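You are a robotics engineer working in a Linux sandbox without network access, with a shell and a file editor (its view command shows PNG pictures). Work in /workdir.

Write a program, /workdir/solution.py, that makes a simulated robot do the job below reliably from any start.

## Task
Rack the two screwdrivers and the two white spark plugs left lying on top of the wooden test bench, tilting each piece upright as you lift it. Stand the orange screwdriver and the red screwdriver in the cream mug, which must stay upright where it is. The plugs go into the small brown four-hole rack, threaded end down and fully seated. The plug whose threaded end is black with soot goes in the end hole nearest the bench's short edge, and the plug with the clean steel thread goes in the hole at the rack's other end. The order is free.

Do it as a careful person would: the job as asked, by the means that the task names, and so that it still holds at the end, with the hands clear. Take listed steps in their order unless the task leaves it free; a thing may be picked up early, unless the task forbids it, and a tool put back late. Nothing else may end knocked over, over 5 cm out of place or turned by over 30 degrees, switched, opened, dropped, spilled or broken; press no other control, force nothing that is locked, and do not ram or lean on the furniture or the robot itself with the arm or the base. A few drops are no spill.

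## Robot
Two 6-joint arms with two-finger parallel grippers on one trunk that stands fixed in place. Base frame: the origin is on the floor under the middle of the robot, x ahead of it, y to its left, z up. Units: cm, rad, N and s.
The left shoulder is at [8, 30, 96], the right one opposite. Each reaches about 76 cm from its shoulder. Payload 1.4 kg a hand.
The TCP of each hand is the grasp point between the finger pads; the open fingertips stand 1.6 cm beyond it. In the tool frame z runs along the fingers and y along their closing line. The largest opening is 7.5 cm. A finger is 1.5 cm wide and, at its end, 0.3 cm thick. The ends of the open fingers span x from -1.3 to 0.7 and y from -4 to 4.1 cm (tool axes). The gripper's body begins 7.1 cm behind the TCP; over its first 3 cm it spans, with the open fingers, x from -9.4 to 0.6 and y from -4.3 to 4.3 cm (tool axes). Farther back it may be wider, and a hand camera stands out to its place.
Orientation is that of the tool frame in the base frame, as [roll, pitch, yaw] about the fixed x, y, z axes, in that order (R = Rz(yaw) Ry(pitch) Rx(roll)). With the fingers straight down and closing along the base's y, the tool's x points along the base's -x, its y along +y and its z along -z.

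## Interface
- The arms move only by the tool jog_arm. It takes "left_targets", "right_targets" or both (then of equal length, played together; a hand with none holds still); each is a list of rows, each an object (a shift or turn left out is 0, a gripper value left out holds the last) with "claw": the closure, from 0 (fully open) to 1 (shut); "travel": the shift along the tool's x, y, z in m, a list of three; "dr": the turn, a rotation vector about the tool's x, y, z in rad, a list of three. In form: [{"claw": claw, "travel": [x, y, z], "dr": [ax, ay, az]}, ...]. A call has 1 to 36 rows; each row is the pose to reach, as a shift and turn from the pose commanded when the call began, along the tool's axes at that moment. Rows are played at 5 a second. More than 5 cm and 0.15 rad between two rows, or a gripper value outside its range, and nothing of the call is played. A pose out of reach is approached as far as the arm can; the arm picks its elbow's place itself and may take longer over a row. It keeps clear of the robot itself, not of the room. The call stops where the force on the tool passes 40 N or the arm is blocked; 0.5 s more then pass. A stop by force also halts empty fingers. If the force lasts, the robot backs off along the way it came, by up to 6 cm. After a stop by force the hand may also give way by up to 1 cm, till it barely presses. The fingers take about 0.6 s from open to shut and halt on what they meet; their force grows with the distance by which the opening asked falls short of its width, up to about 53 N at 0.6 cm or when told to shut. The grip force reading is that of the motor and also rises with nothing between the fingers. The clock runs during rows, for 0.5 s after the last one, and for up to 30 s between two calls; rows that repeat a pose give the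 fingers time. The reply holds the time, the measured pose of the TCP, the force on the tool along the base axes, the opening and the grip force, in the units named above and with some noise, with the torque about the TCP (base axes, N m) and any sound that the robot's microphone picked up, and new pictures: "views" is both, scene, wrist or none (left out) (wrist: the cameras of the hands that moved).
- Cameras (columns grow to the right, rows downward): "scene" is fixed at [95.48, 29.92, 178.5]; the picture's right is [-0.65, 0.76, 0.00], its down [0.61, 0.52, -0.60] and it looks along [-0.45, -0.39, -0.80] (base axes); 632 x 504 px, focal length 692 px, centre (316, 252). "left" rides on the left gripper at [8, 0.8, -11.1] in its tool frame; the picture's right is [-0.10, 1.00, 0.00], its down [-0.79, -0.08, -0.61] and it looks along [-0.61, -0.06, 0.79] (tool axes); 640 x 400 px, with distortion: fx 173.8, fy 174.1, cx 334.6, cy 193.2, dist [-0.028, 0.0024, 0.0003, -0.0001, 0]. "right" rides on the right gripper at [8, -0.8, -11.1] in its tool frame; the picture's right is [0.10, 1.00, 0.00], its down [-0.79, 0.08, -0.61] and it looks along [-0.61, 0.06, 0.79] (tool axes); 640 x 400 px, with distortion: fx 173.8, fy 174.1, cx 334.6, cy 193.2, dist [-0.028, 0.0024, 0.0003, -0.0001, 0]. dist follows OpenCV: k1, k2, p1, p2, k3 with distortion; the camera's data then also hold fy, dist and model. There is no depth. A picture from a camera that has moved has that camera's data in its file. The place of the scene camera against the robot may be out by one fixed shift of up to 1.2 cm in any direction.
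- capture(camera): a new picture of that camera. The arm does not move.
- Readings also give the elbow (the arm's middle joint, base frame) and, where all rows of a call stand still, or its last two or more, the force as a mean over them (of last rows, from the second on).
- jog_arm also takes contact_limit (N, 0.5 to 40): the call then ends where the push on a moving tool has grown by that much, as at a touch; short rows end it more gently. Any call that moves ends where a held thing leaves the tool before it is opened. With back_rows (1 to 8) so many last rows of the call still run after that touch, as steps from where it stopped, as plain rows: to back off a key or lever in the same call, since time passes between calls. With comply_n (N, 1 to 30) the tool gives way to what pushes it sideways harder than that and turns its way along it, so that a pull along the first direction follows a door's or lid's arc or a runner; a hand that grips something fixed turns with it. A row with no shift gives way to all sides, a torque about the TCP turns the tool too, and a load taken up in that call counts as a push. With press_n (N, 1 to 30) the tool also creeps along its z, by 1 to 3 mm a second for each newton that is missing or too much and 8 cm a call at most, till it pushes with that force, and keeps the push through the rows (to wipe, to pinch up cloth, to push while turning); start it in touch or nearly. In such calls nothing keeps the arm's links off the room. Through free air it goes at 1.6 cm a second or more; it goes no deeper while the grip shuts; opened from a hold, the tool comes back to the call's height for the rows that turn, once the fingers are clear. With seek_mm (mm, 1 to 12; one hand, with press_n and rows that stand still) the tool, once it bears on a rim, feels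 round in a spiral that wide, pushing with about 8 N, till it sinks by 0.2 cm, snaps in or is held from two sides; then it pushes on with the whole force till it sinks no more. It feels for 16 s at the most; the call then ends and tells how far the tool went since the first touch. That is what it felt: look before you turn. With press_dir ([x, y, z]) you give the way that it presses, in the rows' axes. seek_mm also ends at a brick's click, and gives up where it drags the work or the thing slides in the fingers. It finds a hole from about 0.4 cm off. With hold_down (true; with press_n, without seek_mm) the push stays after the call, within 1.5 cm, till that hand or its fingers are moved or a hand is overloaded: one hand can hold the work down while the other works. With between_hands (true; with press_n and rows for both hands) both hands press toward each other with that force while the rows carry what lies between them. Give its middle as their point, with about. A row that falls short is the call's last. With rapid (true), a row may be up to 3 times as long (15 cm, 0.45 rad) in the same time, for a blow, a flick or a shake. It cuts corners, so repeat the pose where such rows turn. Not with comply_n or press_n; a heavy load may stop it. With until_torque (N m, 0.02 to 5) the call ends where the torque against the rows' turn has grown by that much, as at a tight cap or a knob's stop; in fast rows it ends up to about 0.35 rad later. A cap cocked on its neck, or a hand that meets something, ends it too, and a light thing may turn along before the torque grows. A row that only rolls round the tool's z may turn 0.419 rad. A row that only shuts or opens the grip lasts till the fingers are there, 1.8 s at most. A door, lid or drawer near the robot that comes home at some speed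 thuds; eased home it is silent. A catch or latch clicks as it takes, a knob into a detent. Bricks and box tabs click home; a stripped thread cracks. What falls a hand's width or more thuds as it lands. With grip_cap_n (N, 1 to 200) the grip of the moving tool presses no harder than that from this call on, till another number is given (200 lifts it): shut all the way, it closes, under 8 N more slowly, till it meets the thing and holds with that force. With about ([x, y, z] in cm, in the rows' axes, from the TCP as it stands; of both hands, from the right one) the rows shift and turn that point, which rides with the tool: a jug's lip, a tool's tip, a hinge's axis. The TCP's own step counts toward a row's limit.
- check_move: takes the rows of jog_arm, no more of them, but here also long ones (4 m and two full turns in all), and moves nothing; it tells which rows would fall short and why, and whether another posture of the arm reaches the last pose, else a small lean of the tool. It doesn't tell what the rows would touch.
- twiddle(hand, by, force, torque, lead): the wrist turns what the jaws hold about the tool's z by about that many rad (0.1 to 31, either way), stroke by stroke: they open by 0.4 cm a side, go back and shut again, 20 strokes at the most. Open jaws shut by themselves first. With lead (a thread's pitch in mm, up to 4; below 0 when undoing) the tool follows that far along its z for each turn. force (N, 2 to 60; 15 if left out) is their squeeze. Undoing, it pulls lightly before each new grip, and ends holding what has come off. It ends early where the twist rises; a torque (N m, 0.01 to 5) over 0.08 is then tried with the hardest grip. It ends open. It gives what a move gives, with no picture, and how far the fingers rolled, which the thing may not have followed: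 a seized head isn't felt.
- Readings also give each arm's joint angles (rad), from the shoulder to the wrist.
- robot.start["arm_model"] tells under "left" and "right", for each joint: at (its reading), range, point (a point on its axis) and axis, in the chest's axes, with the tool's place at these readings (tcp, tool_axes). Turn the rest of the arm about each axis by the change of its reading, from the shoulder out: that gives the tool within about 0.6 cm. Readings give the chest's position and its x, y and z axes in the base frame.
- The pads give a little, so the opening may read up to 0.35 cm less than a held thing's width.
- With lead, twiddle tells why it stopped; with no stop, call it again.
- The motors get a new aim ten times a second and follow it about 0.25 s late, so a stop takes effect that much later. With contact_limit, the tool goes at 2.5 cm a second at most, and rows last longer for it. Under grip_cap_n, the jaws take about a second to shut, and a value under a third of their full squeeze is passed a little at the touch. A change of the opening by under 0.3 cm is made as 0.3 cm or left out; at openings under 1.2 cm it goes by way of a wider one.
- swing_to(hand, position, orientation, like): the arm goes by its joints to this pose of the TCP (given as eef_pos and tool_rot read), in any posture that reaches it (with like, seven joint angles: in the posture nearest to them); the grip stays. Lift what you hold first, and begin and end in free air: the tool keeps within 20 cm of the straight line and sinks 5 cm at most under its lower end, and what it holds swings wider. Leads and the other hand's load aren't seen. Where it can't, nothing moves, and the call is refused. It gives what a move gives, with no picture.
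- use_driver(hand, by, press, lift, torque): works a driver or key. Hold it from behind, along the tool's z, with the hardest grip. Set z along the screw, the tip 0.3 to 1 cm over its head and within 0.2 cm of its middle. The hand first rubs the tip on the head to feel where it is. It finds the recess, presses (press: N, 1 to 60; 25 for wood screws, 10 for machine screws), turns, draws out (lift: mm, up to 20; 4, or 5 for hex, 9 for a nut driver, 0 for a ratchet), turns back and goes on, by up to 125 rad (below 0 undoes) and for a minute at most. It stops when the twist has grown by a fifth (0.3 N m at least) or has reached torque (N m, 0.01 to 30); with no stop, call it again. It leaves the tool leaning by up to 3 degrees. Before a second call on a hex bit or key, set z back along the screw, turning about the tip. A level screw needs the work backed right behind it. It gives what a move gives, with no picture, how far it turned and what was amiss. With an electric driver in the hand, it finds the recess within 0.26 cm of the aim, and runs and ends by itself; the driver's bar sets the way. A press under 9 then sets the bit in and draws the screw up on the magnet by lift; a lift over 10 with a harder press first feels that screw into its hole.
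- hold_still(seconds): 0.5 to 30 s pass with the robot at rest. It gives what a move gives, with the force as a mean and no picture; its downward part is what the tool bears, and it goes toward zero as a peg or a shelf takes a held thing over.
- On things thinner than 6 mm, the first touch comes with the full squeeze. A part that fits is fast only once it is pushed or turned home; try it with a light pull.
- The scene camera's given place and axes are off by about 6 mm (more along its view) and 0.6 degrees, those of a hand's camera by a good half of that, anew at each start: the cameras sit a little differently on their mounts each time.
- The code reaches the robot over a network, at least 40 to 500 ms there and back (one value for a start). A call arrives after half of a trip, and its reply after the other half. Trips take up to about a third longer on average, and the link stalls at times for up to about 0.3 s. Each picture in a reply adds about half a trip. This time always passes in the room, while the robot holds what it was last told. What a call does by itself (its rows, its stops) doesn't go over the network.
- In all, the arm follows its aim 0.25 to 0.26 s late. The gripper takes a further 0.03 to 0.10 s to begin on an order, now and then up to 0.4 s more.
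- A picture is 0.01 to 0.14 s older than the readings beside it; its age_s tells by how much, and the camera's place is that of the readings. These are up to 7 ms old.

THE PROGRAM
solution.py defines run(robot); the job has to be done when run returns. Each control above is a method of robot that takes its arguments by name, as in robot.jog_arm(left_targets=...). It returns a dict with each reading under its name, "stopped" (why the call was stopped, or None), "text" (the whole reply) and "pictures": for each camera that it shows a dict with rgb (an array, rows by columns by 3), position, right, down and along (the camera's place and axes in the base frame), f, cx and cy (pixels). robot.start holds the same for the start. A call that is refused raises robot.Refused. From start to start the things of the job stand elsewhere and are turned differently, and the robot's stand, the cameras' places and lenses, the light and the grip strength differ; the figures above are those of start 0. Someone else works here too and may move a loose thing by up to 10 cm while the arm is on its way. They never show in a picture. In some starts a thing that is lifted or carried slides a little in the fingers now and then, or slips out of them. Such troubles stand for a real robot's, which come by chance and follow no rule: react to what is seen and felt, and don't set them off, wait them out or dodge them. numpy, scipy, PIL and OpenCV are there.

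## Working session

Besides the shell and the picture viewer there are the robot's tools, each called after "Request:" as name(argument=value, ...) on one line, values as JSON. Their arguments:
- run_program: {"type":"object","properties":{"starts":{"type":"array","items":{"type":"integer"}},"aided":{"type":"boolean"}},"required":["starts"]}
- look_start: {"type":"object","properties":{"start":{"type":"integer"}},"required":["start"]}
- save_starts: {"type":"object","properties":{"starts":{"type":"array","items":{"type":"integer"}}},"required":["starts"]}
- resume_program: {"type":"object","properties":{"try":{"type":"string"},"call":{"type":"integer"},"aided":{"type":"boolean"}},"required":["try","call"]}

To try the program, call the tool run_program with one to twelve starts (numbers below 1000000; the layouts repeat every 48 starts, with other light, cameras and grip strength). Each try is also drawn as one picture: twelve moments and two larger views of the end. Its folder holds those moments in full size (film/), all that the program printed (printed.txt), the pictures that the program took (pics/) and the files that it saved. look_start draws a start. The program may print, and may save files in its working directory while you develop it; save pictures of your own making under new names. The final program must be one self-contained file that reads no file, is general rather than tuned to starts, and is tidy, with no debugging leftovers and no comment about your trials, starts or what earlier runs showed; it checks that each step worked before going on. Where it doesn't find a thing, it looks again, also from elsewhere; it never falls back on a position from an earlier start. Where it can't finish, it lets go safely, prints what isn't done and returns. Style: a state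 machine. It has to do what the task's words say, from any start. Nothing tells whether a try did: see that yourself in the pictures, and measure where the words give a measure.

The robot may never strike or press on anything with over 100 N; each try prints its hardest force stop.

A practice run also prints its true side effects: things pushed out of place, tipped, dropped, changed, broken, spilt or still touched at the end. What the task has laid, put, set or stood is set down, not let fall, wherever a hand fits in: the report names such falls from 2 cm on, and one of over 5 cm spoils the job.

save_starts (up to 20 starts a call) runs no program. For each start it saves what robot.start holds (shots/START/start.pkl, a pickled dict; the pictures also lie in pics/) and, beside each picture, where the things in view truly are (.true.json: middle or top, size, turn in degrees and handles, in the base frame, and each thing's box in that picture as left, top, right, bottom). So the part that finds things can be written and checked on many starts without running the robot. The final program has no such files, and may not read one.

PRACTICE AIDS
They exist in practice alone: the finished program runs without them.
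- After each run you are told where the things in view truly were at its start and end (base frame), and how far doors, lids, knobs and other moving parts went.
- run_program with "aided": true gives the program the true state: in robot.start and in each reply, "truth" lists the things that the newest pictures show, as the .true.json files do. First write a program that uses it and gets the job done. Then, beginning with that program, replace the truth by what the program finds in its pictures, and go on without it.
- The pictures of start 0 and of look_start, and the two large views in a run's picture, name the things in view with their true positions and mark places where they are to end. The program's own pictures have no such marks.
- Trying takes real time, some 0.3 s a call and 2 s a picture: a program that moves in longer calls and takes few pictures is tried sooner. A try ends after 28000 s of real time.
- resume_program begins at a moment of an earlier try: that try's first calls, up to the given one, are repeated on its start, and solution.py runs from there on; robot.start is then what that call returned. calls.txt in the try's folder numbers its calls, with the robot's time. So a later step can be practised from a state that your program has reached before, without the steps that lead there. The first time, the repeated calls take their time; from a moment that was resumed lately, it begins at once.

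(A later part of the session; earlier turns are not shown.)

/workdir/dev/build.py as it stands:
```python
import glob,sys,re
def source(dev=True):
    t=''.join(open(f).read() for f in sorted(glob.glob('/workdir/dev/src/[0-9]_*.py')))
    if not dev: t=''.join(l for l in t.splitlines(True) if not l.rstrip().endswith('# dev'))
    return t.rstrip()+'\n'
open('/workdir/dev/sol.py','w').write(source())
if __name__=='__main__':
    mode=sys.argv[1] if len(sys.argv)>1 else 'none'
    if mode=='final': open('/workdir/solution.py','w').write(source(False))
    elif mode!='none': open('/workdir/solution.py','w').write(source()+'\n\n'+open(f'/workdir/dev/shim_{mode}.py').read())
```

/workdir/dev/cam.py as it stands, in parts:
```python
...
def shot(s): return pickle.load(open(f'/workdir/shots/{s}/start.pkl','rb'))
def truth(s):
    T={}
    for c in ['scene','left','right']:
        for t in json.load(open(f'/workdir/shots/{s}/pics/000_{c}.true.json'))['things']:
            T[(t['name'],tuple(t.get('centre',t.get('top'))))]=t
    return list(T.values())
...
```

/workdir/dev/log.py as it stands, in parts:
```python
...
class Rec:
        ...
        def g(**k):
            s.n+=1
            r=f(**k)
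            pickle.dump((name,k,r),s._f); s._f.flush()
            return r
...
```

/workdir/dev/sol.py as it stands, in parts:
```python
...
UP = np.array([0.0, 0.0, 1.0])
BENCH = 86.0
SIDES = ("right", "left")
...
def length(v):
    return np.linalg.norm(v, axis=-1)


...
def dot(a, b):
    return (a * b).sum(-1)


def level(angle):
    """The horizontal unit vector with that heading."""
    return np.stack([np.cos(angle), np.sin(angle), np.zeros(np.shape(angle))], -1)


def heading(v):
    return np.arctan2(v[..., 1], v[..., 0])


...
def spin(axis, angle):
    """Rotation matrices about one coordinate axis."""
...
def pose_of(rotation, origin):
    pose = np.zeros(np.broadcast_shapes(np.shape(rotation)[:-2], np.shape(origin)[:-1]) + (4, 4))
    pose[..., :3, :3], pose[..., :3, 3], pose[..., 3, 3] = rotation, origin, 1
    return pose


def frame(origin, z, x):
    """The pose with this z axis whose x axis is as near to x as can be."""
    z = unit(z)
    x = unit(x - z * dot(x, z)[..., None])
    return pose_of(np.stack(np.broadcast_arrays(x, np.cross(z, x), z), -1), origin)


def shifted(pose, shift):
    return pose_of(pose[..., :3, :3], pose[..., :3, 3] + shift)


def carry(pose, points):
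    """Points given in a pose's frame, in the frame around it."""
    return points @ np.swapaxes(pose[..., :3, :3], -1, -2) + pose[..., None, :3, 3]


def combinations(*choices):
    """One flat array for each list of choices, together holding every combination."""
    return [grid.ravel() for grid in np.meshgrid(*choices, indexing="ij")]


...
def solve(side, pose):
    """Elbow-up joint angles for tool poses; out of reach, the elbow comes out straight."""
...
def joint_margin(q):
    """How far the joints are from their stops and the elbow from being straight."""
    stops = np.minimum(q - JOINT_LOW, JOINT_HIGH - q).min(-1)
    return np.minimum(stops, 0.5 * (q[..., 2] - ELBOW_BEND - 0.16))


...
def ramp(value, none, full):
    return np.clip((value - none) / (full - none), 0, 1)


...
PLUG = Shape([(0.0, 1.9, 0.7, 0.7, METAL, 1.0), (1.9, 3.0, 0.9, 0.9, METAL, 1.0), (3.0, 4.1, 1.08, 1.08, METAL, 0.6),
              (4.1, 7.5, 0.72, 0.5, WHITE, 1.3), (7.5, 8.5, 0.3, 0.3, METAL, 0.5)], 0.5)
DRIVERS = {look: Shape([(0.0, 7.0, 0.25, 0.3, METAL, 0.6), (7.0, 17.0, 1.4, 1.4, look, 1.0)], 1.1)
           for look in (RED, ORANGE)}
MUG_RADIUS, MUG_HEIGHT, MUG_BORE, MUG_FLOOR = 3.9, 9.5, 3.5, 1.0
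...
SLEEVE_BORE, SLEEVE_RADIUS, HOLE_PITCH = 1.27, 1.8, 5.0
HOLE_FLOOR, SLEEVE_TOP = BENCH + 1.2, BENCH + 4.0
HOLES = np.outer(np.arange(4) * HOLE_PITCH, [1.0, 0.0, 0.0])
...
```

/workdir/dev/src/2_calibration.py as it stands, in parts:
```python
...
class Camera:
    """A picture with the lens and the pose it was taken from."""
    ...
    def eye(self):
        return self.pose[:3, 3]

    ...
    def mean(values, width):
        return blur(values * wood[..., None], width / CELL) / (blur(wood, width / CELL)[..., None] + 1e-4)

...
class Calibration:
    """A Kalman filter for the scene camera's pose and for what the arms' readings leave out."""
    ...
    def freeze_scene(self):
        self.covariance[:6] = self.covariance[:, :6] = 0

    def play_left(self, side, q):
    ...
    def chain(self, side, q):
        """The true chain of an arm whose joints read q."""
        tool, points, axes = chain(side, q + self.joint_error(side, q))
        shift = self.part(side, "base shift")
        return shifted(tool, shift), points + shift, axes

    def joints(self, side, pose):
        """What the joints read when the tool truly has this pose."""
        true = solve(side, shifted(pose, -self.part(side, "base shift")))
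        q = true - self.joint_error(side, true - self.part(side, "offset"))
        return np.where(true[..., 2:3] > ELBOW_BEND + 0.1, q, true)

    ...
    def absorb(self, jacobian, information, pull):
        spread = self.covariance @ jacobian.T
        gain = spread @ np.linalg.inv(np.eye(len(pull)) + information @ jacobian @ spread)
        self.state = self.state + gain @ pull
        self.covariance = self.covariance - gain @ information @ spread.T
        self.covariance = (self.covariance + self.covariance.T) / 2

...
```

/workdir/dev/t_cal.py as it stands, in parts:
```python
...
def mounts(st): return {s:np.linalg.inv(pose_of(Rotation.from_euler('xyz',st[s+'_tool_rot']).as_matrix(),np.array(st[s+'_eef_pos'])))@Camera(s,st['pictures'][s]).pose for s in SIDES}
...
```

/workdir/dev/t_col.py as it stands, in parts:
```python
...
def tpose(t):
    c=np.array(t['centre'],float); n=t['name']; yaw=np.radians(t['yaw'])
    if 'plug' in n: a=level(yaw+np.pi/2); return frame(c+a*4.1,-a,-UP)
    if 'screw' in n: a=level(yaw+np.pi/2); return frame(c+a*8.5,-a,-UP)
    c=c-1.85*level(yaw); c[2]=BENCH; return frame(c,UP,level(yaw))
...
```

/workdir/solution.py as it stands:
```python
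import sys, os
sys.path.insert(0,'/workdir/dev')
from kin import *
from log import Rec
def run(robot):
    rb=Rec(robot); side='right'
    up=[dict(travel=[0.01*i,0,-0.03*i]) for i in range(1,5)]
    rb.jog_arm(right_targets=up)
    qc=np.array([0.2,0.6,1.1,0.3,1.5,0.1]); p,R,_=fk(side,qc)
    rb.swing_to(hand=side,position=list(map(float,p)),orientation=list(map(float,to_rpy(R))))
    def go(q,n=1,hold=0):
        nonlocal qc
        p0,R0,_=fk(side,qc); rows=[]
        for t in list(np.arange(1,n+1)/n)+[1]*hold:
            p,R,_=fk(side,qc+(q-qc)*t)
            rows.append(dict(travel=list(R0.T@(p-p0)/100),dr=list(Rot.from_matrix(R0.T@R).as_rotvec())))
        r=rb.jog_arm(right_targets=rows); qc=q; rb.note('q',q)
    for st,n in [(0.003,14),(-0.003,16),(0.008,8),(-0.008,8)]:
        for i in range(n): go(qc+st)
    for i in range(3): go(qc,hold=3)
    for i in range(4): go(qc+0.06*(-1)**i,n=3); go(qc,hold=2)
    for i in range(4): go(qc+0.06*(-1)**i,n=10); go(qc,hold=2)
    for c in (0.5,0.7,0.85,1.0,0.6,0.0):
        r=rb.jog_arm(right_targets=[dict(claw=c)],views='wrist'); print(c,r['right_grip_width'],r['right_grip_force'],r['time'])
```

```bash
cd /workdir/dev; sed -i 's/^SLEEVE_BORE, SLEEVE_RADIUS, HOLE_PITCH = .*/SLEEVE_BORE, SLEEVE_RADIUS, HOLE_PITCH = 1.2, 1.8, 5.0/; s/BENCH + 1.2, BENCH + 4.0/BENCH + 1.2, BENCH + 3.6/' src/3_find.py
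python - <<'E'
p='src/2_calibration.py'; t=open(p).read()
t=t.replace('''        self.covariance[:6] = self.covariance[:, :6] = 0
''','''        """Keep the scene camera's pose from now on, so that places once measured stay valid."""
        self.absorb(np.eye(6, len(self.state)), np.diag(1e4 / np.diag(self.covariance)[:6]), np.zeros(6))
''')
open(p,'w').write(t)
E
cat > src/4_plan.py <<'E'
# ----------------------------------------------------------------------------------------------
# The pieces, the room around them, and planning
# ----------------------------------------------------------------------------------------------

@dataclass(eq=False)
class Kind:
    """How one sort of piece lies and can be gripped; places along it count from its tip."""
    rest: float             # height of its axis when it lies on the bench
    middle: float           # middle of its coloured part
    body: np.ndarray        # spheres that cover it
    stand_spots: tuple      # where to grip it to stand it up
    stand_leans: tuple      # and how far the fingers then lean toward its tip, in degrees
    carry_spots: tuple      # where to grip it to lay it elsewhere
    openings: tuple         # finger openings to come down with, the roomier one first
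    widths: tuple           # least and most that the opening reads with it in the grip


def beads(heights, radii):
    return np.c_[np.outer(heights, UP), radii]


SPARK_PLUG = Kind(1.04, 5.0, beads([0.5, 1.4, 2.4, 3.5, 4.8, 5.7, 6.6, 7.3, 8.1],
                                   [0.8, 0.8, 1.0, 1.25, 0.75, 0.7, 0.6, 0.55, 0.4]),
                  (5.7,), (26, 31, 36), (3.5,), (3.8, 3.0), (0.55, 2.7))
SCREWDRIVER = Kind(1.3, 12.0, beads([0.3, 1.5, 2.7, 3.9, 5.1, 6.3, 8.2, 9.7, 11.2, 12.7, 14.2, 15.8],
                                    [0.4] * 6 + [1.6] * 6),
                   (12.0, 13.5), (-8, 2, 12, 22, 32), (11.5,), (5.2, 4.3), (2.0, 3.4))


@dataclass(eq=False)
class Piece:
    name: str
    kind: Kind
    shape: Shape
    hole: int = None        # a plug's hole in the rack
    pose: np.ndarray = None  # origin at the tip, z toward the other end; None while it is not found
    placed: bool = False
    tries: int = 0

    def spheres(self, pose):
        return moved_spheres(pose, self.kind.body)


def moved_spheres(pose, spheres):
    centres = carry(pose, spheres[..., :3])
    return np.concatenate([centres, np.broadcast_to(spheres[..., 3:], centres.shape[:-1] + (1,))], -1)


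FINGER = np.array([(x, thickness / 2, z, thickness / 2) for z, belly, back, thickness, count in (
    (1.42, -0.75, 0.45, 0.36, 3), (0.7, -1.5, 0.4, 0.5, 4), (-0.3, -2.4, 0.35, 0.65, 4),
    (-1.6, -3.5, 0.15, 1.0, 4), (-3.2, -4.9, -0.2, 1.7, 4), (-5.2, -7.0, -0.6, 2.6, 4))
    for x in np.linspace(belly, back, count)])
PALM = np.array([(x, y, -8.6, 1.9) for x in (-8.0, -5.6, -3.2, -0.8) for y in (-3.0, 0.0, 3.0)]
                + [(-4.4, 0, -12.5, 3.2), (-4.4, 0, -16.6, 3.6), (2.0, 0, -13, 1.5), (5.0, 0, -13, 1.5),
                   (8.7, 0, -12.0, 2.5)])
PAD = np.array([-0.3, 0.0, 1.0])


def finger_spheres(opening):
    one = FINGER + np.multiply.outer(opening, [0, 0.5, 0, 0])[..., None, :]
    return np.concatenate([one, one * [1, -1, 1, 1]], -2)


def arm_spheres(tool, points):
    """Spheres over the gripper's body, the camera and the forearm."""
    elbow, knuckle, wrist = (points[..., i, :] for i in (2, 3, 4))
    links = np.stack([elbow + share * (knuckle - elbow) for share in (0, 0.2, 0.4, 0.6, 0.8, 1)] + [wrist], -2)
    return np.concatenate([moved_spheres(tool, PALM), np.insert(links, 3, 3.8, axis=-1)], -2)


# What is fixed beside the rack, in the rack's frame: middle, half sizes, corner radius, height.
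FIXTURES = {"plug tester": ((10.0, 34.0), (17.0, 15.0), 0.5, 12.0), "tester's jar": ((10.0, 34.0), (15.0, 11.0), 0.5, 22.0),
            "hitch ball": ((22.5, 11.0), (0.0, 0.0), 3.2, 11.0), "lamps": ((44.0, -1.0), (12.5, 1.0), 3.2, 4.5)}
BENCH_EDGES = np.array([(-14.0, -43.0), (60.0, 18.0)])


class Room:
    """What a hand and its load keep clear of; each obstacle is grown by the least gap it needs."""

    def __init__(self, rack, rim, handle, pieces):
        self.rack, self.pieces, self.blocks = rack, pieces, []
        for name, (middle, half, radius, height) in FIXTURES.items():
            self.add(name, rack, middle, half, radius, BENCH + height, 0.8)
        self.add("rack", rack, (1.5 * HOLE_PITCH, 0), (11.7, 3.1), 0, HOLE_FLOOR, 0.4)
        self.add("rack", rack, (1.5 * HOLE_PITCH, 0), (1.5 * HOLE_PITCH, 0), SLEEVE_RADIUS, SLEEVE_TOP, 0.4)
        if rim is not None:
            mug = frame(rim, UP, level(handle))
            self.add("mug", mug, (0, 0), (0, 0), MUG_RADIUS, rim[2], 0.6)
            self.add("mug", mug, (5.3, 0), (1.3, 0), 1.1, rim[2] - 1.0, 0.6)

    def add(self, name, pose, middle, half, radius, top, gap):
        origin = pose[:2, 3] + pose[:2, :2] @ middle
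        self.blocks.append((name, origin, pose[:2, :2], np.array(half), radius + gap, top + gap))

    def clearance(self, spheres, skip=()):
        """The smallest gap between each set of spheres and the obstacles, the bench top aside."""
        least = np.full(spheres.shape[:-1], 4.0)
        for name, origin, axes, half, radius, top in self.blocks:
            if name not in skip:
                near = spheres[..., 2] - spheres[..., 3] < top + 4
                close = spheres[near]
                aside = length(np.maximum(np.abs((close[:, :2] - origin) @ axes) - half, 0)) - radius
                above = close[:, 2] - top
                gap = np.where((aside > 0) & (above > 0), np.hypot(aside, above), np.maximum(aside, above))
                least[near] = np.minimum(least[near], gap - close[:, 3])
        for piece in self.pieces:
            if piece.name not in skip:
                body = piece.spheres(piece.pose)
                near = length(spheres[..., :3] - body[:, :3].mean(0)) < 13 + spheres[..., 3]
                close = spheres[near]
                gap = (length(close[:, None, :3] - body[:, :3]) - body[:, 3]).min(-1) - close[:, 3]
                least[near] = np.minimum(least[near], gap - 0.5 if piece.placed else 1.5 * gap + 0.3)
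        return least.min(-1)

    def inside_edges(self, points):
        """How far within the working part of the bench top these points are."""
        local = (points[..., :2] - self.rack[:2, 3]) @ self.rack[:2, :2]
        return np.minimum(local - BENCH_EDGES[0], BENCH_EDGES[1] - local).min(-1)


def penalty(value, least, ample):
    return np.where(value < least, np.inf, 6 * (1 - ramp(value, least, ample)) ** 2)


def lowest(spheres):
    return (spheres[..., 2] - spheres[..., 3]).min(-1)


def lying(kind, middle, turn):
    """The pose of a piece on the bench with its coloured part here and its tip pointing that way."""
    tip = middle * [1, 1, 0] + (BENCH + kind.rest) * UP + kind.middle * level(turn)
    return frame(tip, -level(turn), -UP)


def rolled(pose, angle):
    return pose @ pose_of(spin(2, angle), np.zeros(3))


def grip_on(pose, spot, lean, flip, opening):
    """The tool pose that takes a piece along its x axis, and how far the fingertips pass its axis."""
    turn = frame(np.zeros(3), level(0 * lean) * np.cos(lean)[..., None] - UP * np.sin(lean)[..., None],
                 -flip[..., None] * UP)[..., :3, :3]
    tool = pose @ pose_of(turn, spot[..., None] * UP - turn @ PAD)
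    fingers = moved_spheres(tool, finger_spheres(opening))
    inward = pose[..., :3, 0]
    passed = (dot(fingers[..., :3] - pose[..., None, :3, 3], inward[..., None, :]) + fingers[..., 3]).max(-1)
    deeper = np.minimum((lowest(fingers) - BENCH - 0.15) / np.maximum(-inward[..., 2], 1e-3), 1.15 - passed)
    return shifted(tool, deeper[..., None] * inward), passed + deeper


@dataclass
class Grasp:
    cost: float
    side: str
    on_piece: np.ndarray    # the tool's pose in the piece's frame
    inward: np.ndarray      # the way the fingers come in, in the piece's frame
    opening: float


@dataclass
class Setdown:
    cost: float
    pose: np.ndarray        # where the piece is let go
    back: np.ndarray        # from there to where it hovers first
    opening: float
    final: bool


HOVER = 4.5
RELAY_COST = 9.0


class Planner:
    """Chooses grips, places to let go and routes for one state of the room."""

    def __init__(self, calibration, room, rim):
        self.calibration, self.room, self.rim = calibration, room, rim

    def hand_clearance(self, side, q, opening, skip=()):
        tool, points, _ = self.calibration.chain(side, q)
        arm, fingers = arm_spheres(tool, points), moved_spheres(tool, finger_spheres(opening))
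        gap = self.room.clearance(np.concatenate([arm, fingers], -2), skip)
        return np.minimum(gap, lowest(arm) - BENCH - 0.6)

    def reach_cost(self, side, tools, back, opening, skip=()):
        """The cost of tool poses that are come at from a hover; infinite where they cannot be."""
        cost = np.zeros(len(tools))
        back, opening = np.broadcast_to(back, (len(tools), 3)), np.broadcast_to(opening, len(tools))
        for share in (1, 0):
            rough = solve(side, shifted(tools, share * back))
            cost[joint_margin(rough) < -0.06] = np.inf
        for share in (1, 0):
            ok = np.flatnonzero(np.isfinite(cost))
            q = self.calibration.joints(side, shifted(tools[ok], share * back[ok]))
            cost[ok] += 0.6 * penalty(joint_margin(q), 0.04, 0.22)
            q, ok = q[np.isfinite(cost[ok])], ok[np.isfinite(cost[ok])]
            cost[ok] += penalty(self.hand_clearance(side, q, opening[ok], skip), 0, 1.3)
        return cost

    def pick_cost(self, piece, side, poses, spot, lean, flip, opening):
        tools, passed = grip_on(poses, spot, lean, flip, opening)
        cost = self.reach_cost(side, tools, -HOVER * poses[..., :3, 0], opening, [piece.name])
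        return cost + penalty(passed, 0.2, 0.85), tools

    def seats(self, piece):
        """Ways for a plug to stand in its hole."""
        seat = carry(self.room.rack, HOLES)[piece.hole] * [1, 1, 0] + HOLE_FLOOR * UP
        poses = frame(seat, UP, level(np.radians(np.arange(0, 360, 4))))
        return poses, np.tile((SLEEVE_TOP - HOLE_FLOOR + 1.5) * UP, (len(poses), 1)), np.zeros(len(poses))

    def stands(self, piece):
        """Ways for a screwdriver to stand in the mug, already leaning the way it will come to rest."""
        toward, lean, aside = combinations(np.radians(np.arange(0, 360, 30)), np.radians([12, 20]), [-1.0, 0.0, 1.0])
        axis = UP * np.cos(lean)[:, None] + level(toward) * np.sin(lean)[:, None]
        mouth = self.rim + (0.9 - 0.4 * np.abs(aside))[:, None] * level(toward) + aside[:, None] * level(toward + np.pi / 2)
        tip = mouth - axis * (MUG_HEIGHT - MUG_FLOOR - 0.3) / axis[:, 2:]
        back = mouth - tip + 1.5 * axis
        upright = frame(tip, axis, level(toward))
        gap = np.min([self.room.clearance(piece.spheres(shifted(upright, share * back)), ["mug", piece.name])
                      for share in (0, 0.25, 0.5, 0.75, 1)], 0)
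        wanted = [hole for hole in carry(self.room.rack, HOLES)[[0, 3]]]
        wanted += [other.pose[:3, 3] for other in self.room.pieces if not other.placed and other is not piece]
        crowding = length((self.rim + 5.5 * level(toward)[:, None] - wanted)[..., :2]).min(1)
        cost = penalty(gap, -0.7, 0.7) + 0.3 * np.abs(aside) + 5 * ramp(crowding, 13, 5)
        best = np.argsort(cost)[:44]
        way, turn = combinations(best[np.isfinite(cost[best])], np.radians(np.arange(0, 360, 12)))
        return frame(tip[way], axis[way], level(turn)), back[way], cost[way]

    def final_setdown(self, piece, side, on_piece, ways=None):
        """The best way to put a piece that is held like this where it belongs."""
        poses, back, cost = ways or (self.stands(piece) if piece.hole is None else self.seats(piece))
        opening = piece.kind.openings[0]
        if not len(poses):
            return Setdown(np.inf, None, None, opening, True)
        cost = cost + self.reach_cost(side, poses @ on_piece, back, opening, [piece.name])
        best = np.argmin(cost)
        return Setdown(cost[best], poses[best], back[best], opening, True)

    def final_grips(self, piece):
        """The grips from which a piece can be put in its place: side, spot, lean, flip and cost."""
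        kind, grips = piece.kind, []
        ways = self.stands(piece) if piece.hole is None else self.seats(piece)
        flat = lying(kind, np.zeros(3), 0.0)
        for side, spot, lean, flip in itertools.product(SIDES, kind.stand_spots, np.radians(kind.stand_leans), (1, -1)):
            tool, _ = grip_on(flat, np.array(spot), np.array(lean), np.array(flip), kind.openings[0])
            cost = self.final_setdown(piece, side, np.linalg.inv(flat) @ tool, ways).cost
            if np.isfinite(cost):
                grips.append((side, spot, lean, flip, cost))
        return sorted(grips, key=lambda grip: grip[-1])

    def relays(self, piece, grips):
        """Free places to lay a piece, with the cost of the rest of its way from each."""
        kind = piece.kind
        x, y, turn = combinations(np.arange(38, 62, 2.5), np.arange(-42, 26, 2.5), np.radians(np.arange(0, 360, 15)))
        poses = lying(kind, np.c_[x, y, 0 * x], turn)
        body = piece.spheres(poses)
        inside = self.room.inside_edges(body[..., :3])
        cost = penalty(inside[:, kind.body[:, 3] > 0.5].min(1), 2.5, 6.0) + penalty(inside.min(1), -3.0, 1.0) / 3
        cost += penalty(self.room.clearance(body, [piece.name]), 0.6, 2.5)
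        poses, cost = poses[np.isfinite(cost)], cost[np.isfinite(cost)]
        onward = 40 + length(carry(poses, kind.middle * UP[None])[:, 0, :2] - [44, 0])
        for side, spot, lean, flip, last in [grip for side in SIDES for grip in [g for g in grips if g[0] == side][:4]]:
            pick, _ = self.pick_cost(piece, side, poses, np.array(spot), np.array(lean), np.array(flip), kind.openings[0])
            onward = np.minimum(onward, 1.5 * pick + last)
        best = np.argsort(cost + onward)[:250]
        return poses[best], (cost + onward)[best] + RELAY_COST

    def relay_setdown(self, piece, side, on_piece, relays):
        """The best way to lay down a piece that is held like this."""
        poses, cost = relays
        opening = piece.kind.openings[0]
        if not len(poses):
            return Setdown(np.inf, None, None, opening, False)
        inward = heading(on_piece[:3, 2])
        way, roll = combinations(np.arange(len(poses)), np.unique(np.round([0.0, -inward], 1)))
        poses, cost = rolled(poses[way], roll), cost[way]
        fingers = moved_spheres(poses @ on_piece, finger_spheres(opening))
        drop = np.maximum(BENCH + 0.1 - lowest(fingers), 0.1)
        poses = shifted(poses, drop[:, None] * UP)
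        cost = cost + penalty(-drop, -1.6, -0.2) + self.reach_cost(side, poses @ on_piece, HOVER * UP, opening, [piece.name])
        best = np.argmin(cost)
        return Setdown(cost[best], poses[best], HOVER * UP, opening, False)

    def grasps(self, piece, side, spots, leans, flips):
        """The best roll and opening for each of these grips on a piece where it is now."""
        upright = piece.pose[2, 2] > 0.7
        rolls = np.radians(np.arange(0, 360, 10) if upright else [0, -8, 8, -16, 16, -24, 24, -34, 34])
        which, roll, opening = combinations(np.arange(len(spots)), rolls, piece.kind.openings)
        poses = rolled(piece.pose, roll)
        cost, tools = self.pick_cost(piece, side, poses, spots[which], leans[which], flips[which], opening)
        cost += (opening < piece.kind.openings[0]) * 1.0 + (not upright) * 5 * np.abs(roll)
        best = cost.reshape(len(spots), -1).argmin(1) + np.arange(len(spots)) * (len(cost) // len(spots))
        return [Grasp(cost[i], side, np.linalg.inv(piece.pose) @ tools[i], level(roll[i]), opening[i])
                for i in best if np.isfinite(cost[i])]

    def grasp(self, piece):
        """The grasp that begins the cheapest way of a piece to its place; None if there is no way."""
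        grips, options = self.final_grips(piece), []
        for side, spot, lean, flip, last in grips:
            for grasp in self.grasps(piece, side, np.array([spot]), np.array([lean]), np.array([flip])):
                grasp.cost += last
                options.append(grasp)
        if grips and min((grasp.cost for grasp in options), default=np.inf) > RELAY_COST + grips[0][-1]:
            relays = self.relays(piece, grips)
            carrying = combinations(piece.kind.carry_spots, np.radians([-36, -24, -12, 0, 12, 24, 36]), [1, -1])
            for side in SIDES:
                for grasp in self.grasps(piece, side, *carrying):
                    grasp.cost += self.relay_setdown(piece, side, grasp.on_piece, relays).cost
                    options.append(grasp)
        return min((grasp for grasp in options if np.isfinite(grasp.cost)), key=lambda g: g.cost, default=None)

    def route(self, side, start, goal, opening, load=None, skip=()):
        """Joint angles along a clear way between two postures, lifted at the shoulder as far as needed."""
        def gaps(path):
            tool = self.calibration.chain(side, path)[0]
            ends = moved_spheres(tool, finger_spheres(opening) if load is None else np.r_[finger_spheres(opening), load])
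            return np.min([self.hand_clearance(side, path, opening, skip), self.room.clearance(ends, skip),
                           lowest(ends) - BENCH - 1.0], 0)

        first, last = gaps(np.array([start, goal]))
        options = []
        for before, after in sorted(itertools.product((0, 0.07, 0.15, 0.25, 0.4), repeat=2), key=sum):
            corners = [start, start - before * np.eye(6)[1], goal - after * np.eye(6)[1], goal]
            path = np.concatenate([np.linspace(a, b, 2 + int(np.abs(b - a).max() / 0.03))[1:]
                                   for a, b in zip(corners, corners[1:])])
            need = np.minimum.reduce([first + 6 * length(path - start), last + 6 * length(path - goal),
                                      np.full(len(path), 2.5)])
            options.append(((gaps(path) - need).min(), corners))
            if options[-1][0] > -0.3:
                break
        return max(options, key=lambda option: option[0])[1]


E
cat > t_plan.py <<'E'
import build,time,sys
from sol import *
from cam import truth,shot
from t_col import tpose
from t_cal import mounts
np.set_printoptions(suppress=True,linewidth=200,precision=2)
st=shot(0); C=Calibration(Camera('scene',st['pictures']['scene']),mounts(st))
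for s in SIDES: C.state[C.index[s,'offset'][3]]=0.04
def dry(s,bias):
    T=truth(s); g=lambda n:[t for t in T if t['name']==n]
    f=g('fouled spark plug')[0]; rack=frame(np.array(f['centre'])*[1,1,0]+[4.5,16.1,SLEEVE_TOP],UP,level(0.))
    m=g('mug')[0]; rim=tpose(m)[:3,3]+MUG_HEIGHT*UP; hd=np.radians(m['yaw'])
    P=[Piece('sd%d'%i,SCREWDRIVER,DRIVERS[i],None,tpose(t)) for i,t in enumerate(g('short screwdriver'))]+[Piece('clean',SPARK_PLUG,PLUG,3,tpose(g('spare spark plug')[0])),Piece('soot',SPARK_PLUG,PLUG,0,tpose(f))]
    out=[];t0=time.time(); worst=0
    for step in range(10):
        todo=[p for p in P if not p.placed]
        if not todo: break
        pl=Planner(C,Room(rack,rim,hd,P),rim); opts=[]
        for p in todo:
            gr=pl.grasp(p)
            if gr: opts.append((gr.cost+bias[p.name[:2]],p,gr))
            if gr and gr.cost<16 and p.name!='sd0': break
        if not opts: out.append('STUCK '+str([p.name for p in todo])); break
        _,p,gr=min(opts,key=lambda o:o[0]); sd=pl.final_setdown(p,gr.side,gr.on_piece)
        if not sd.cost<25:
            sd=pl.relay_setdown(p,gr.side,gr.on_piece,pl.relays(p,pl.final_grips(p)))
            mid=carry(sd.pose,p.kind.middle*UP[None])[0]; p.pose=lying(p.kind,mid,heading(-sd.pose[:3,2]))
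        else:
            p.placed=True; p.pose=sd.pose
            if p.hole is None:
                h=level(heading(sd.pose[:3,2])); p.pose=frame(rim-8.5*UP-3.2*h,UP*.85+h*.52,h)
        z=gr.on_piece[:3,2]
        out.append('%s%s%s a%d b%d %.0f/%.0f'%(p.name,'!' if p.placed else '>',gr.side[0].upper(),np.degrees(np.arcsin(-z[2])),np.degrees(heading(z)),gr.cost,sd.cost))
    print(s,' | '.join(out),'%.0fs'%(time.time()-t0),flush=True)
for s in map(int,sys.argv[1:]): dry(s,{'sd':0,'cl':15,'so':30})
E
(python t_plan.py 0 1 2 3 5 > o1.txt 2>&1 & python t_plan.py 13 14 15 20 31 >o2.txt 2>&1; wait); cat o1.txt o2.txt
```

```text
0 sd1!R a-8 b-7 2/0 | clean>R a35 b7 11/9 | clean!R a26 b0 0/0 | soot!R a31 b0 0/0 | STUCK ['sd0'] 2s
1 sd0>R a-36 b0 9/9 | sd0!R a2 b0 0/0 | clean>R a36 b16 14/9 | clean!L a26 b0 0/0 | soot>R a24 b0 9/9 | soot!R a26 b0 0/0 | STUCK ['sd1'] 6s
2 sd1!R a-8 b15 4/0 | clean>L a-36 b16 20/13 | clean!L a26 b0 0/0 | soot>R a36 b0 9/9 | soot!L a31 b0 0/0 | STUCK ['sd0'] 4s
3 sd0>R a-36 b0 9/9 | sd0!R a-8 b0 0/0 | clean>R a36 b16 14/9 | clean!L a26 b0 0/0 | soot>R a24 b0 9/9 | soot!R a26 b0 0/0 | STUCK ['sd1'] 10s
5 sd0>R a-36 b0 9/9 | sd0!R a12 b0 0/0 | clean!R a26 b7 2/0 | soot!R a26 b0 0/0 | STUCK ['sd1'] 4s
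13 sd0>R a-36 b0 9/9 | sd0!R a2 b0 0/0 | soot!R a31 b0 5/0 | clean>L a-36 b16 20/13 | clean!L a26 b0 0/0 | STUCK ['sd1'] 5s
14 sd0!R a-8 b-15 4/0 | clean>R a36 b15 14/9 | clean!L a26 b0 0/0 | soot>R a24 b0 9/9 | soot!R a26 b0 0/0 | STUCK ['sd1'] 5s
15 sd0>R a-36 b0 9/9 | sd0!R a-8 b0 0/0 | clean>R a36 b16 14/9 | clean!L a26 b0 0/0 | soot>R a24 b0 9/9 | soot!R a26 b0 0/0 | STUCK ['sd1'] 8s
20 sd0!R a32 b8 1/0 | soot!R a36 b0 0/0 | clean>R a36 b15 18/9 | clean!L a26 b0 0/0 | STUCK ['sd1'] 2s
31 sd1!R a-7 b-16 7/1 | clean>R a35 b7 11/9 | clean!R a26 b0 0/0 | soot!R a26 b0 0/0 | STUCK ['sd0'] 3s
```

```bash
cd /workdir/dev; python - <<'E'
p='src/4_plan.py'; t=open(p).read()
a=t.index('        toward, lean, aside = combinations'); b=t.index('        tip = mouth - axis')
t=t[:a]+'''        place, lean, askew = combinations(np.radians(np.arange(0, 360, 20)), np.radians([9, 19]), np.radians([-50, 0, 50]))
        toward = place + askew
        axis = UP * np.cos(lean)[:, None] + level(toward) * np.sin(lean)[:, None]
        mouth = self.rim + 1.5 * level(place)
'''+t[b:]
t=t.replace("cost = penalty(gap, -0.7, 0.7) + 0.3 * np.abs(aside) + 5 * ramp(crowding, 13, 5)","cost = penalty(gap, -1.6, 0.2) + np.abs(askew) + 6 * (lean - lean.min()) + 4 * ramp(crowding, 13, 5)")
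t=t.replace("best = np.argsort(cost)[:44]","best = np.argsort(cost)[:80]")
t=t.replace("[0.4] * 6 + [1.6] * 6","[0.4] * 6 + [1.55] * 6")
t=t.replace("(-8, 2, 12, 22, 32)","(-8, 2, 12, 22, 32)")
open(p,'w').write(t)
t=open('t_plan.py').read()
t=t.replace("p.pose=frame(rim-8.5*UP-3.2*h,UP*.85+h*.52,h)","p.pose=frame(rim-8.5*UP-1.0*h,UP*8.5+h*2.9,h)")
open('t_plan.py','w').write(t)
E
export OMP_NUM_THREADS=1; (python t_plan.py $(seq 0 17) > o1.txt 2>&1 & python t_plan.py $(seq 18 35) >o2.txt 2>&1; wait); cat o1.txt o2.txt | sed 's/ b0//g; s/clean/c/g; s/soot/s/g; s/ 0\/0//g; s/ 9\/9//g'
```

```text
0 sd1!R a-8 b-7 2/0 | sd0>R a-36 12/12 | sd0!R a21 3/3 | c!R a26 b7 2/0 | s!R a26 6s
1 sd0>R a-36 | sd0!R a-8 | sd1>R a-36 11/11 | sd1!R a2 2/2 | c>R a36 b16 14/9 | c!L a26 | s>R a24 | s!R a26 10s
2 sd1!R a-8 b15 4/0 | sd0>R a-36 11/11 | sd0!R a2 2/2 | s!R a31 5/0 | c>L a-36 b16 20/13 | c!L a26 5s
3 sd0>R a-36 | sd0!R a-8 | sd1>R a24 14/14 | sd1!R a2 5/5 | c>R a36 b16 14/9 | c!L a26 | s>R a24 | s!R a26 11s
4 sd0!R a-8 b16 6/0 | sd1>R a24 11/11 | sd1!R a12 2/2 | c>R a35 b7 12/9 | c!L a26 | s!R a36 1/0 7s
5 sd0>R a-36 | sd0!R a2 | c!R a26 b7 2/0 | sd1>R a-36 22/22 | sd1!R a-8 13/13 | s!R a26 8s
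6 sd0>R a-36 | sd0!R a2 | sd1>R a-36 13/13 | sd1!R a12 4/4 | c>R a36 b16 14/9 | c!L a26 | s>R a24 | s!R a26 9s
7 sd1!R a32 2/1 | sd0>R a-36 13/13 | sd0!L a12 4/4 | c>R a36 b16 14/9 | c!L a26 | s>R a24 | s!L a26 9s
8 sd1>R a-36 | sd1!R a2 | sd0>R a-36 15/15 | sd0!L a12 5/5 | s!R a31 5/0 | c>L a-36 b16 20/13 | c!L a26 6s
9 sd1>R a-35 | sd1!R a2 | sd0>R a-36 14/14 | sd0!R a2 5/5 | c>R a36 b16 14/9 | c!L a26 | s>R a24 | s!R a26 8s
10 sd0!R a-8 b16 5/0 | sd1>R a-36 11/11 | sd1!R a2 2/2 | c>R a35 b7 12/9 | c!L a26 | s!R a36 1/0 5s
11 sd0>R a-36 | sd0!R a-8 | sd1>R a36 12/12 | sd1!R a12 3/3 | s!R a31 5/0 | c>L a-36 b16 20/13 | c!L a26 10s
12 sd0>R a-36 | sd0!R a2 | sd1>R a-36 16/16 | sd1!L a2 7/7 | c>R a36 b16 14/9 | c!L a26 | s>R a24 | s!R a26 14s
13 sd0>R a-36 10/10 | sd0!R a2 1/0 | sd1>R a-36 15/15 | sd1!L a12 5/5 | s!R a31 5/0 | c>L a-36 b16 20/13 | c!L a26 11s
14 sd0!R a-8 b-15 4/0 | sd1>R a-35 11/11 | sd1!R a2 2/2 | c>R a36 b15 14/9 | c!L a26 | s>R a24 | s!R a26 10s
15 sd0>R a-36 | sd0!R a-8 | sd1>R a36 14/14 | sd1!R a2 5/5 | c>R a36 b16 14/9 | c!L a26 | s>R a24 | s!R a26 15s
16 sd0!R a-8 b16 7/0 | sd1>R a-36 13/13 | sd1!R a2 4/4 | c>R a36 b15 14/9 | c!L a26 | s>R a24 | s!R a26 8s
17 sd1!R a-8 b8 4/0 | sd0>R a-36 11/11 | sd0!R a2 2/2 | c>R a35 b7 12/9 | c!L a26 | s!R a36 1/0 9s
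18 sd0!R a-8 b16 7/1 | sd1>R a-36 11/11 | sd1!R a2 2/2 | c>R a35 b7 12/9 | c!L a26 | s!R a36 1/0 7s
19 sd1>R a36 | sd1!L a2 | c>R a36 b16 14/9 | c!L a26 | s>R a24 | s!R a26 | STUCK ['sd0'] 7s
20 sd0!R a32 b8 2/1 | sd1>R a-35 b8 16/15 | sd1!R a-8 6/6 | s!R a36 | c>R a36 b15 18/9 | c!L a26 4s
21 sd1!R a-8 b-7 1/0 | sd0>R a-36 11/11 | sd0!R a12 2/2 | c>R a35 b7 12/9 | c!L a26 | s!R a36 1/0 7s
22 sd0!R a-7 b8 1/0 | sd1>R a12 11/11 | sd1!R a2 2/2 | c>R a36 b7 12/9 | c!L a26 | s!R a36 1/0 4s
23 sd1!R a12 1/0 | sd0>R a-36 25/25 | sd0!R a-8 16/16 | c!R a26 b7 2/0 | s!R a26 4s
24 sd1!R a-7 b-16 6/1 | sd0>R a-36 12/12 | sd0!R a2 3/3 | c>R a35 b7 12/9 | c!L a26 | s!R a36 1/0 6s
25 sd1!R a12 b-7 1/0 | sd0>R a-36 18/18 | sd0!R a-8 | c!R a26 b7 2/0 | s!R a26 3s
26 sd0!R a-8 6/5 | sd1!R a22 b-8 11/4 | c!R a26 b7 2/0 | s!R a26 1s
27 sd0!R a-8 b16 5/0 | sd1>R a-35 12/12 | sd1!R a2 3/3 | c>R a35 b7 12/9 | c!L a26 | s!R a36 1/0 7s
28 sd1!R a22 b7 11/3 | sd0>R a-36 18/18 | sd0!L a2 7/7 | s!R a31 5/0 | c>L a-36 b16 20/13 | c!L a26 4s
29 sd0!R a-7 b7 9/7 | sd1>R a-36 13/13 | sd1!R a2 4/4 | c!R a26 b7 2/0 | s!R a26 3s
30 sd1>R a-36 12/12 | sd1!L a12 2/2 | sd0>R a-36 22/22 | sd0!L a-8 11/11 | s!R a31 5/0 | c>L a-36 b16 20/13 | c!L a26 6s
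31 sd1!R a-7 b-16 8/2 | sd0>R a-36 14/14 | sd0!R a12 5/5 | c!R a26 b7 2/0 | s!R a26 5s
32 sd0>R a-36 | sd0!R a2 | c!R a26 b7 2/0 | sd1>R a-36 23/23 | sd1!R a2 14/14 | s!R a26 7s
33 sd1!R a-8 b15 4/0 | sd0>R a-36 11/11 | sd0!L a2 2/2 | c>R a36 b16 14/9 | c!L a26 | s>R a24 | s!R a26 10s
34 sd0>R a-36 | sd0!R a12 | sd1>R a-36 14/14 | sd1!L a2 4/4 | c>R a36 b16 14/9 | c!L a26 | s>R a24 | s!R a26 12s
35 sd1!R a1 b-16 5/0 | sd0>R a-36 20/20 | sd0!R a2 11/11 | c!R a26 b7 2/0 | s!R a26 5s
```

```bash
cd /workdir/dev; ls; ls src; wc -l src/*; cat build.py; cat src/1_geometry.py
```

```text
__pycache__
an1.py
an2.py
an3.py
build.py
cam.py
cams.pkl
col.py
fing.pkl
fing.py
fing2.py
fing3.py
fingm.pkl
geo.py
jerr.pkl
kin.py
log.py
m1.png
m2.png
m3.png
meas.pkl
mont.py
o1.txt
o2.txt
reg.py
sol.py
src
t_cal.py
t_cal2.py
t_col.py
t_find.py
t_plan.py
1_geometry.py
2_calibration.py
3_find.py
4_plan.py
  176 src/1_geometry.py
  343 src/2_calibration.py
  269 src/3_find.py
  334 src/4_plan.py
 1122 total
import glob,sys,re
def source(dev=True):
    t=''.join(open(f).read() for f in sorted(glob.glob('/workdir/dev/src/[0-9]_*.py')))
    if not dev: t=''.join(l for l in t.splitlines(True) if not l.rstrip().endswith('# dev'))
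    return t.rstrip()+'\n'
open('/workdir/dev/sol.py','w').write(source())
if __name__=='__main__':
    mode=sys.argv[1] if len(sys.argv)>1 else 'none'
    if mode=='final': open('/workdir/solution.py','w').write(source(False))
    elif mode!='none': open('/workdir/solution.py','w').write(source()+'\n\n'+open(f'/workdir/dev/shim_{mode}.py').read())
"""Stand two screwdrivers in the mug and seat two spark plugs in their rack.

The joint readings are some degrees off, so the hand cameras first find their true pose against the
bench's wood grain, and a filter learns each arm's errors from that. Every piece is then looked at,
gripped, tilted upright and lowered into its place. A piece that no hand can both pick up and stand
up with one grip is first laid down where one can. Lengths are in cm, angles in rad, and poses are
4 x 4 matrices in the base frame.
"""
import copy
import itertools
from dataclasses import dataclass

import cv2
import numpy as np
from scipy.spatial.transform import Rotation

UP = np.array([0.0, 0.0, 1.0])
BENCH = 86.0
SIDES = ("right", "left")


# ----------------------------------------------------------------------------------------------
# Geometry
# ----------------------------------------------------------------------------------------------

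def length(v):
    return np.linalg.norm(v, axis=-1)


def unit(v):
    return v / np.maximum(length(v), 1e-9)[..., None]


def dot(a, b):
    return (a * b).sum(-1)


def level(angle):
    """The horizontal unit vector with that heading."""
    return np.stack([np.cos(angle), np.sin(angle), np.zeros(np.shape(angle))], -1)


def heading(v):
    return np.arctan2(v[..., 1], v[..., 0])


def skew(v):
    return np.cross(np.eye(3), v)


def spin(axis, angle):
    """Rotation matrices about one coordinate axis."""
    i, j = (axis + 1) % 3, (axis + 2) % 3
    matrix = np.zeros(np.shape(angle) + (3, 3))
    matrix[..., axis, axis] = 1
    matrix[..., i, i] = matrix[..., j, j] = np.cos(angle)
    matrix[..., j, i] = np.sin(angle)
    matrix[..., i, j] = -np.sin(angle)
    return matrix


def turn_of(rotvec):
    return Rotation.from_rotvec(rotvec).as_matrix()


def rotvec_of(matrix):
    return Rotation.from_matrix(matrix).as_rotvec()


def pose_of(rotation, origin):
    pose = np.zeros(np.broadcast_shapes(np.shape(rotation)[:-2], np.shape(origin)[:-1]) + (4, 4))
    pose[..., :3, :3], pose[..., :3, 3], pose[..., 3, 3] = rotation, origin, 1
    return pose


def frame(origin, z, x):
    """The pose with this z axis whose x axis is as near to x as can be."""
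    z = unit(z)
    x = unit(x - z * dot(x, z)[..., None])
    return pose_of(np.stack(np.broadcast_arrays(x, np.cross(z, x), z), -1), origin)


def shifted(pose, shift):
    return pose_of(pose[..., :3, :3], pose[..., :3, 3] + shift)


def carry(pose, points):
    """Points given in a pose's frame, in the frame around it."""
    return points @ np.swapaxes(pose[..., :3, :3], -1, -2) + pose[..., None, :3, 3]


def combinations(*choices):
    """One flat array for each list of choices, together holding every combination."""
    return [grid.ravel() for grid in np.meshgrid(*choices, indexing="ij")]


def climb(score, start, spread, rounds=10, count=120):
    """Maximise a batched score by drawing ever closer around the best draws."""
    rng = np.random.default_rng(0)
    best, root = np.array(start, float), np.diag(np.array(spread, float))
    for _ in range(rounds):
        draws = best + rng.normal(size=(count, len(best))) @ root.T
        draws[0] = best
        elite = draws[np.argsort(-score(draws))[:count // 8]]
        scatter = (elite - best).T @ (elite - best) / len(elite)
        root = np.linalg.cholesky(0.8 * scatter + 0.15 * root @ root.T)
        best = elite.mean(0)
    return best, float(score(best[None])[0])


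# ----------------------------------------------------------------------------------------------
# Arm kinematics
# ----------------------------------------------------------------------------------------------

MIRROR = {"right": 1, "left": -1}
ARM_BASE = {"right": np.array([6.0, -30.0, 96.0]), "left": np.array([6.0, 30.0, 96.0])}
SHOULDER, UPPER_ARM, FOREARM, ELBOW_BEND, WRIST_LINK = 2.0, 26.4, 25.224, 0.2402, 7.4
WRIST_TO_TCP = np.array([4.4, 0.0, 16.64])
JOINT_LOW = np.array([-2.583, -1.536, 0.035, -1.536, 0.035, -2.059])
JOINT_HIGH = np.array([3.019, 2.059, 3.054, 1.536, 3.107, 2.059])
FULL_OPENING = 7.5


def chain(side, q):
    """The tool pose for joint angles, with a point on each joint's axis and its direction."""
    m = MIRROR[side]
    q = np.moveaxis(np.asarray(q, float), -1, 0)
    swivel = spin(2, m * q[0])
    shoulder = ARM_BASE[side] + SHOULDER * swivel[..., 0]
    elbow = shoulder + UPPER_ARM * (swivel @ spin(1, q[1]))[..., 2]
    knuckle = elbow + FOREARM * (swivel @ spin(1, q[1] + q[2] - ELBOW_BEND))[..., 2]
    link = swivel @ spin(1, q[1] + q[2] + q[3])
    wrist = knuckle + WRIST_LINK * link[..., 2]
    tool = link @ spin(0, m * (q[4] - np.pi / 2)) @ spin(2, m * q[5])
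    base = np.broadcast_to(ARM_BASE[side], wrist.shape)
    pitch = swivel[..., 1]
    points = np.stack([base, shoulder, elbow, knuckle, wrist, wrist], -2)
    axes = np.stack([m * swivel[..., 2], pitch, pitch, pitch, m * link[..., 0], m * tool[..., 2]], -2)
    return pose_of(tool, wrist + tool @ WRIST_TO_TCP), points, axes


def solve(side, pose):
    """Elbow-up joint angles for tool poses; out of reach, the elbow comes out straight."""
    m = MIRROR[side]
    wrist = pose[..., :3, 3] - pose[..., :3, :3] @ WRIST_TO_TCP - ARM_BASE[side]
    swivel = heading(wrist)
    tool = spin(2, -swivel) @ pose[..., :3, :3]
    pitch = (np.arctan2(tool[..., 0, 2], tool[..., 2, 2]) + np.pi / 4) % (2 * np.pi) - np.pi / 4
    hand = spin(1, -pitch) @ tool
    out = length(wrist[..., :2]) - SHOULDER - WRIST_LINK * np.sin(pitch)
    rise = wrist[..., 2] - WRIST_LINK * np.cos(pitch)
    span = (out ** 2 + rise ** 2 - UPPER_ARM ** 2 - FOREARM ** 2) / (2 * UPPER_ARM * FOREARM)
    fold = np.arccos(np.clip(span, -1, 1))
    shoulder = np.arctan2(out, rise) - np.arctan2(FOREARM * np.sin(fold), UPPER_ARM + FOREARM * np.cos(fold))
    elbow = fold + ELBOW_BEND
    swing = np.pi / 2 - m * np.arcsin(np.clip(tool[..., 1, 2], -1, 1))
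    roll = m * np.arctan2(-hand[..., 0, 1], hand[..., 0, 0])
    return np.stack([m * swivel, shoulder, elbow, pitch - shoulder - elbow, swing, roll], -1)


def joint_margin(q):
    """How far the joints are from their stops and the elbow from being straight."""
    stops = np.minimum(q - JOINT_LOW, JOINT_HIGH - q).min(-1)
    return np.minimum(stops, 0.5 * (q[..., 2] - ELBOW_BEND - 0.16))


def joint_load(side, q):
    """The weight's torque on each joint, as a share of the most that joint bears."""
    tool, points, axes = chain(side, q)
    hand = carry(tool, np.array([[-4.2, 0.0, -9.0]]))
    masses = np.concatenate([points[..., 2:5, :], hand], -2)
    weights = np.array([1.05, 0.85, 0.4, 0.7]) * (np.arange(4) >= np.arange(6)[:, None] - 2)
    moment = weights @ masses - weights.sum(1)[:, None] * points
    return dot(axes, np.cross(moment, -UP)) / np.array([1.0, 100.0, 60.0, 15.0, 10.0, 10.0])
```

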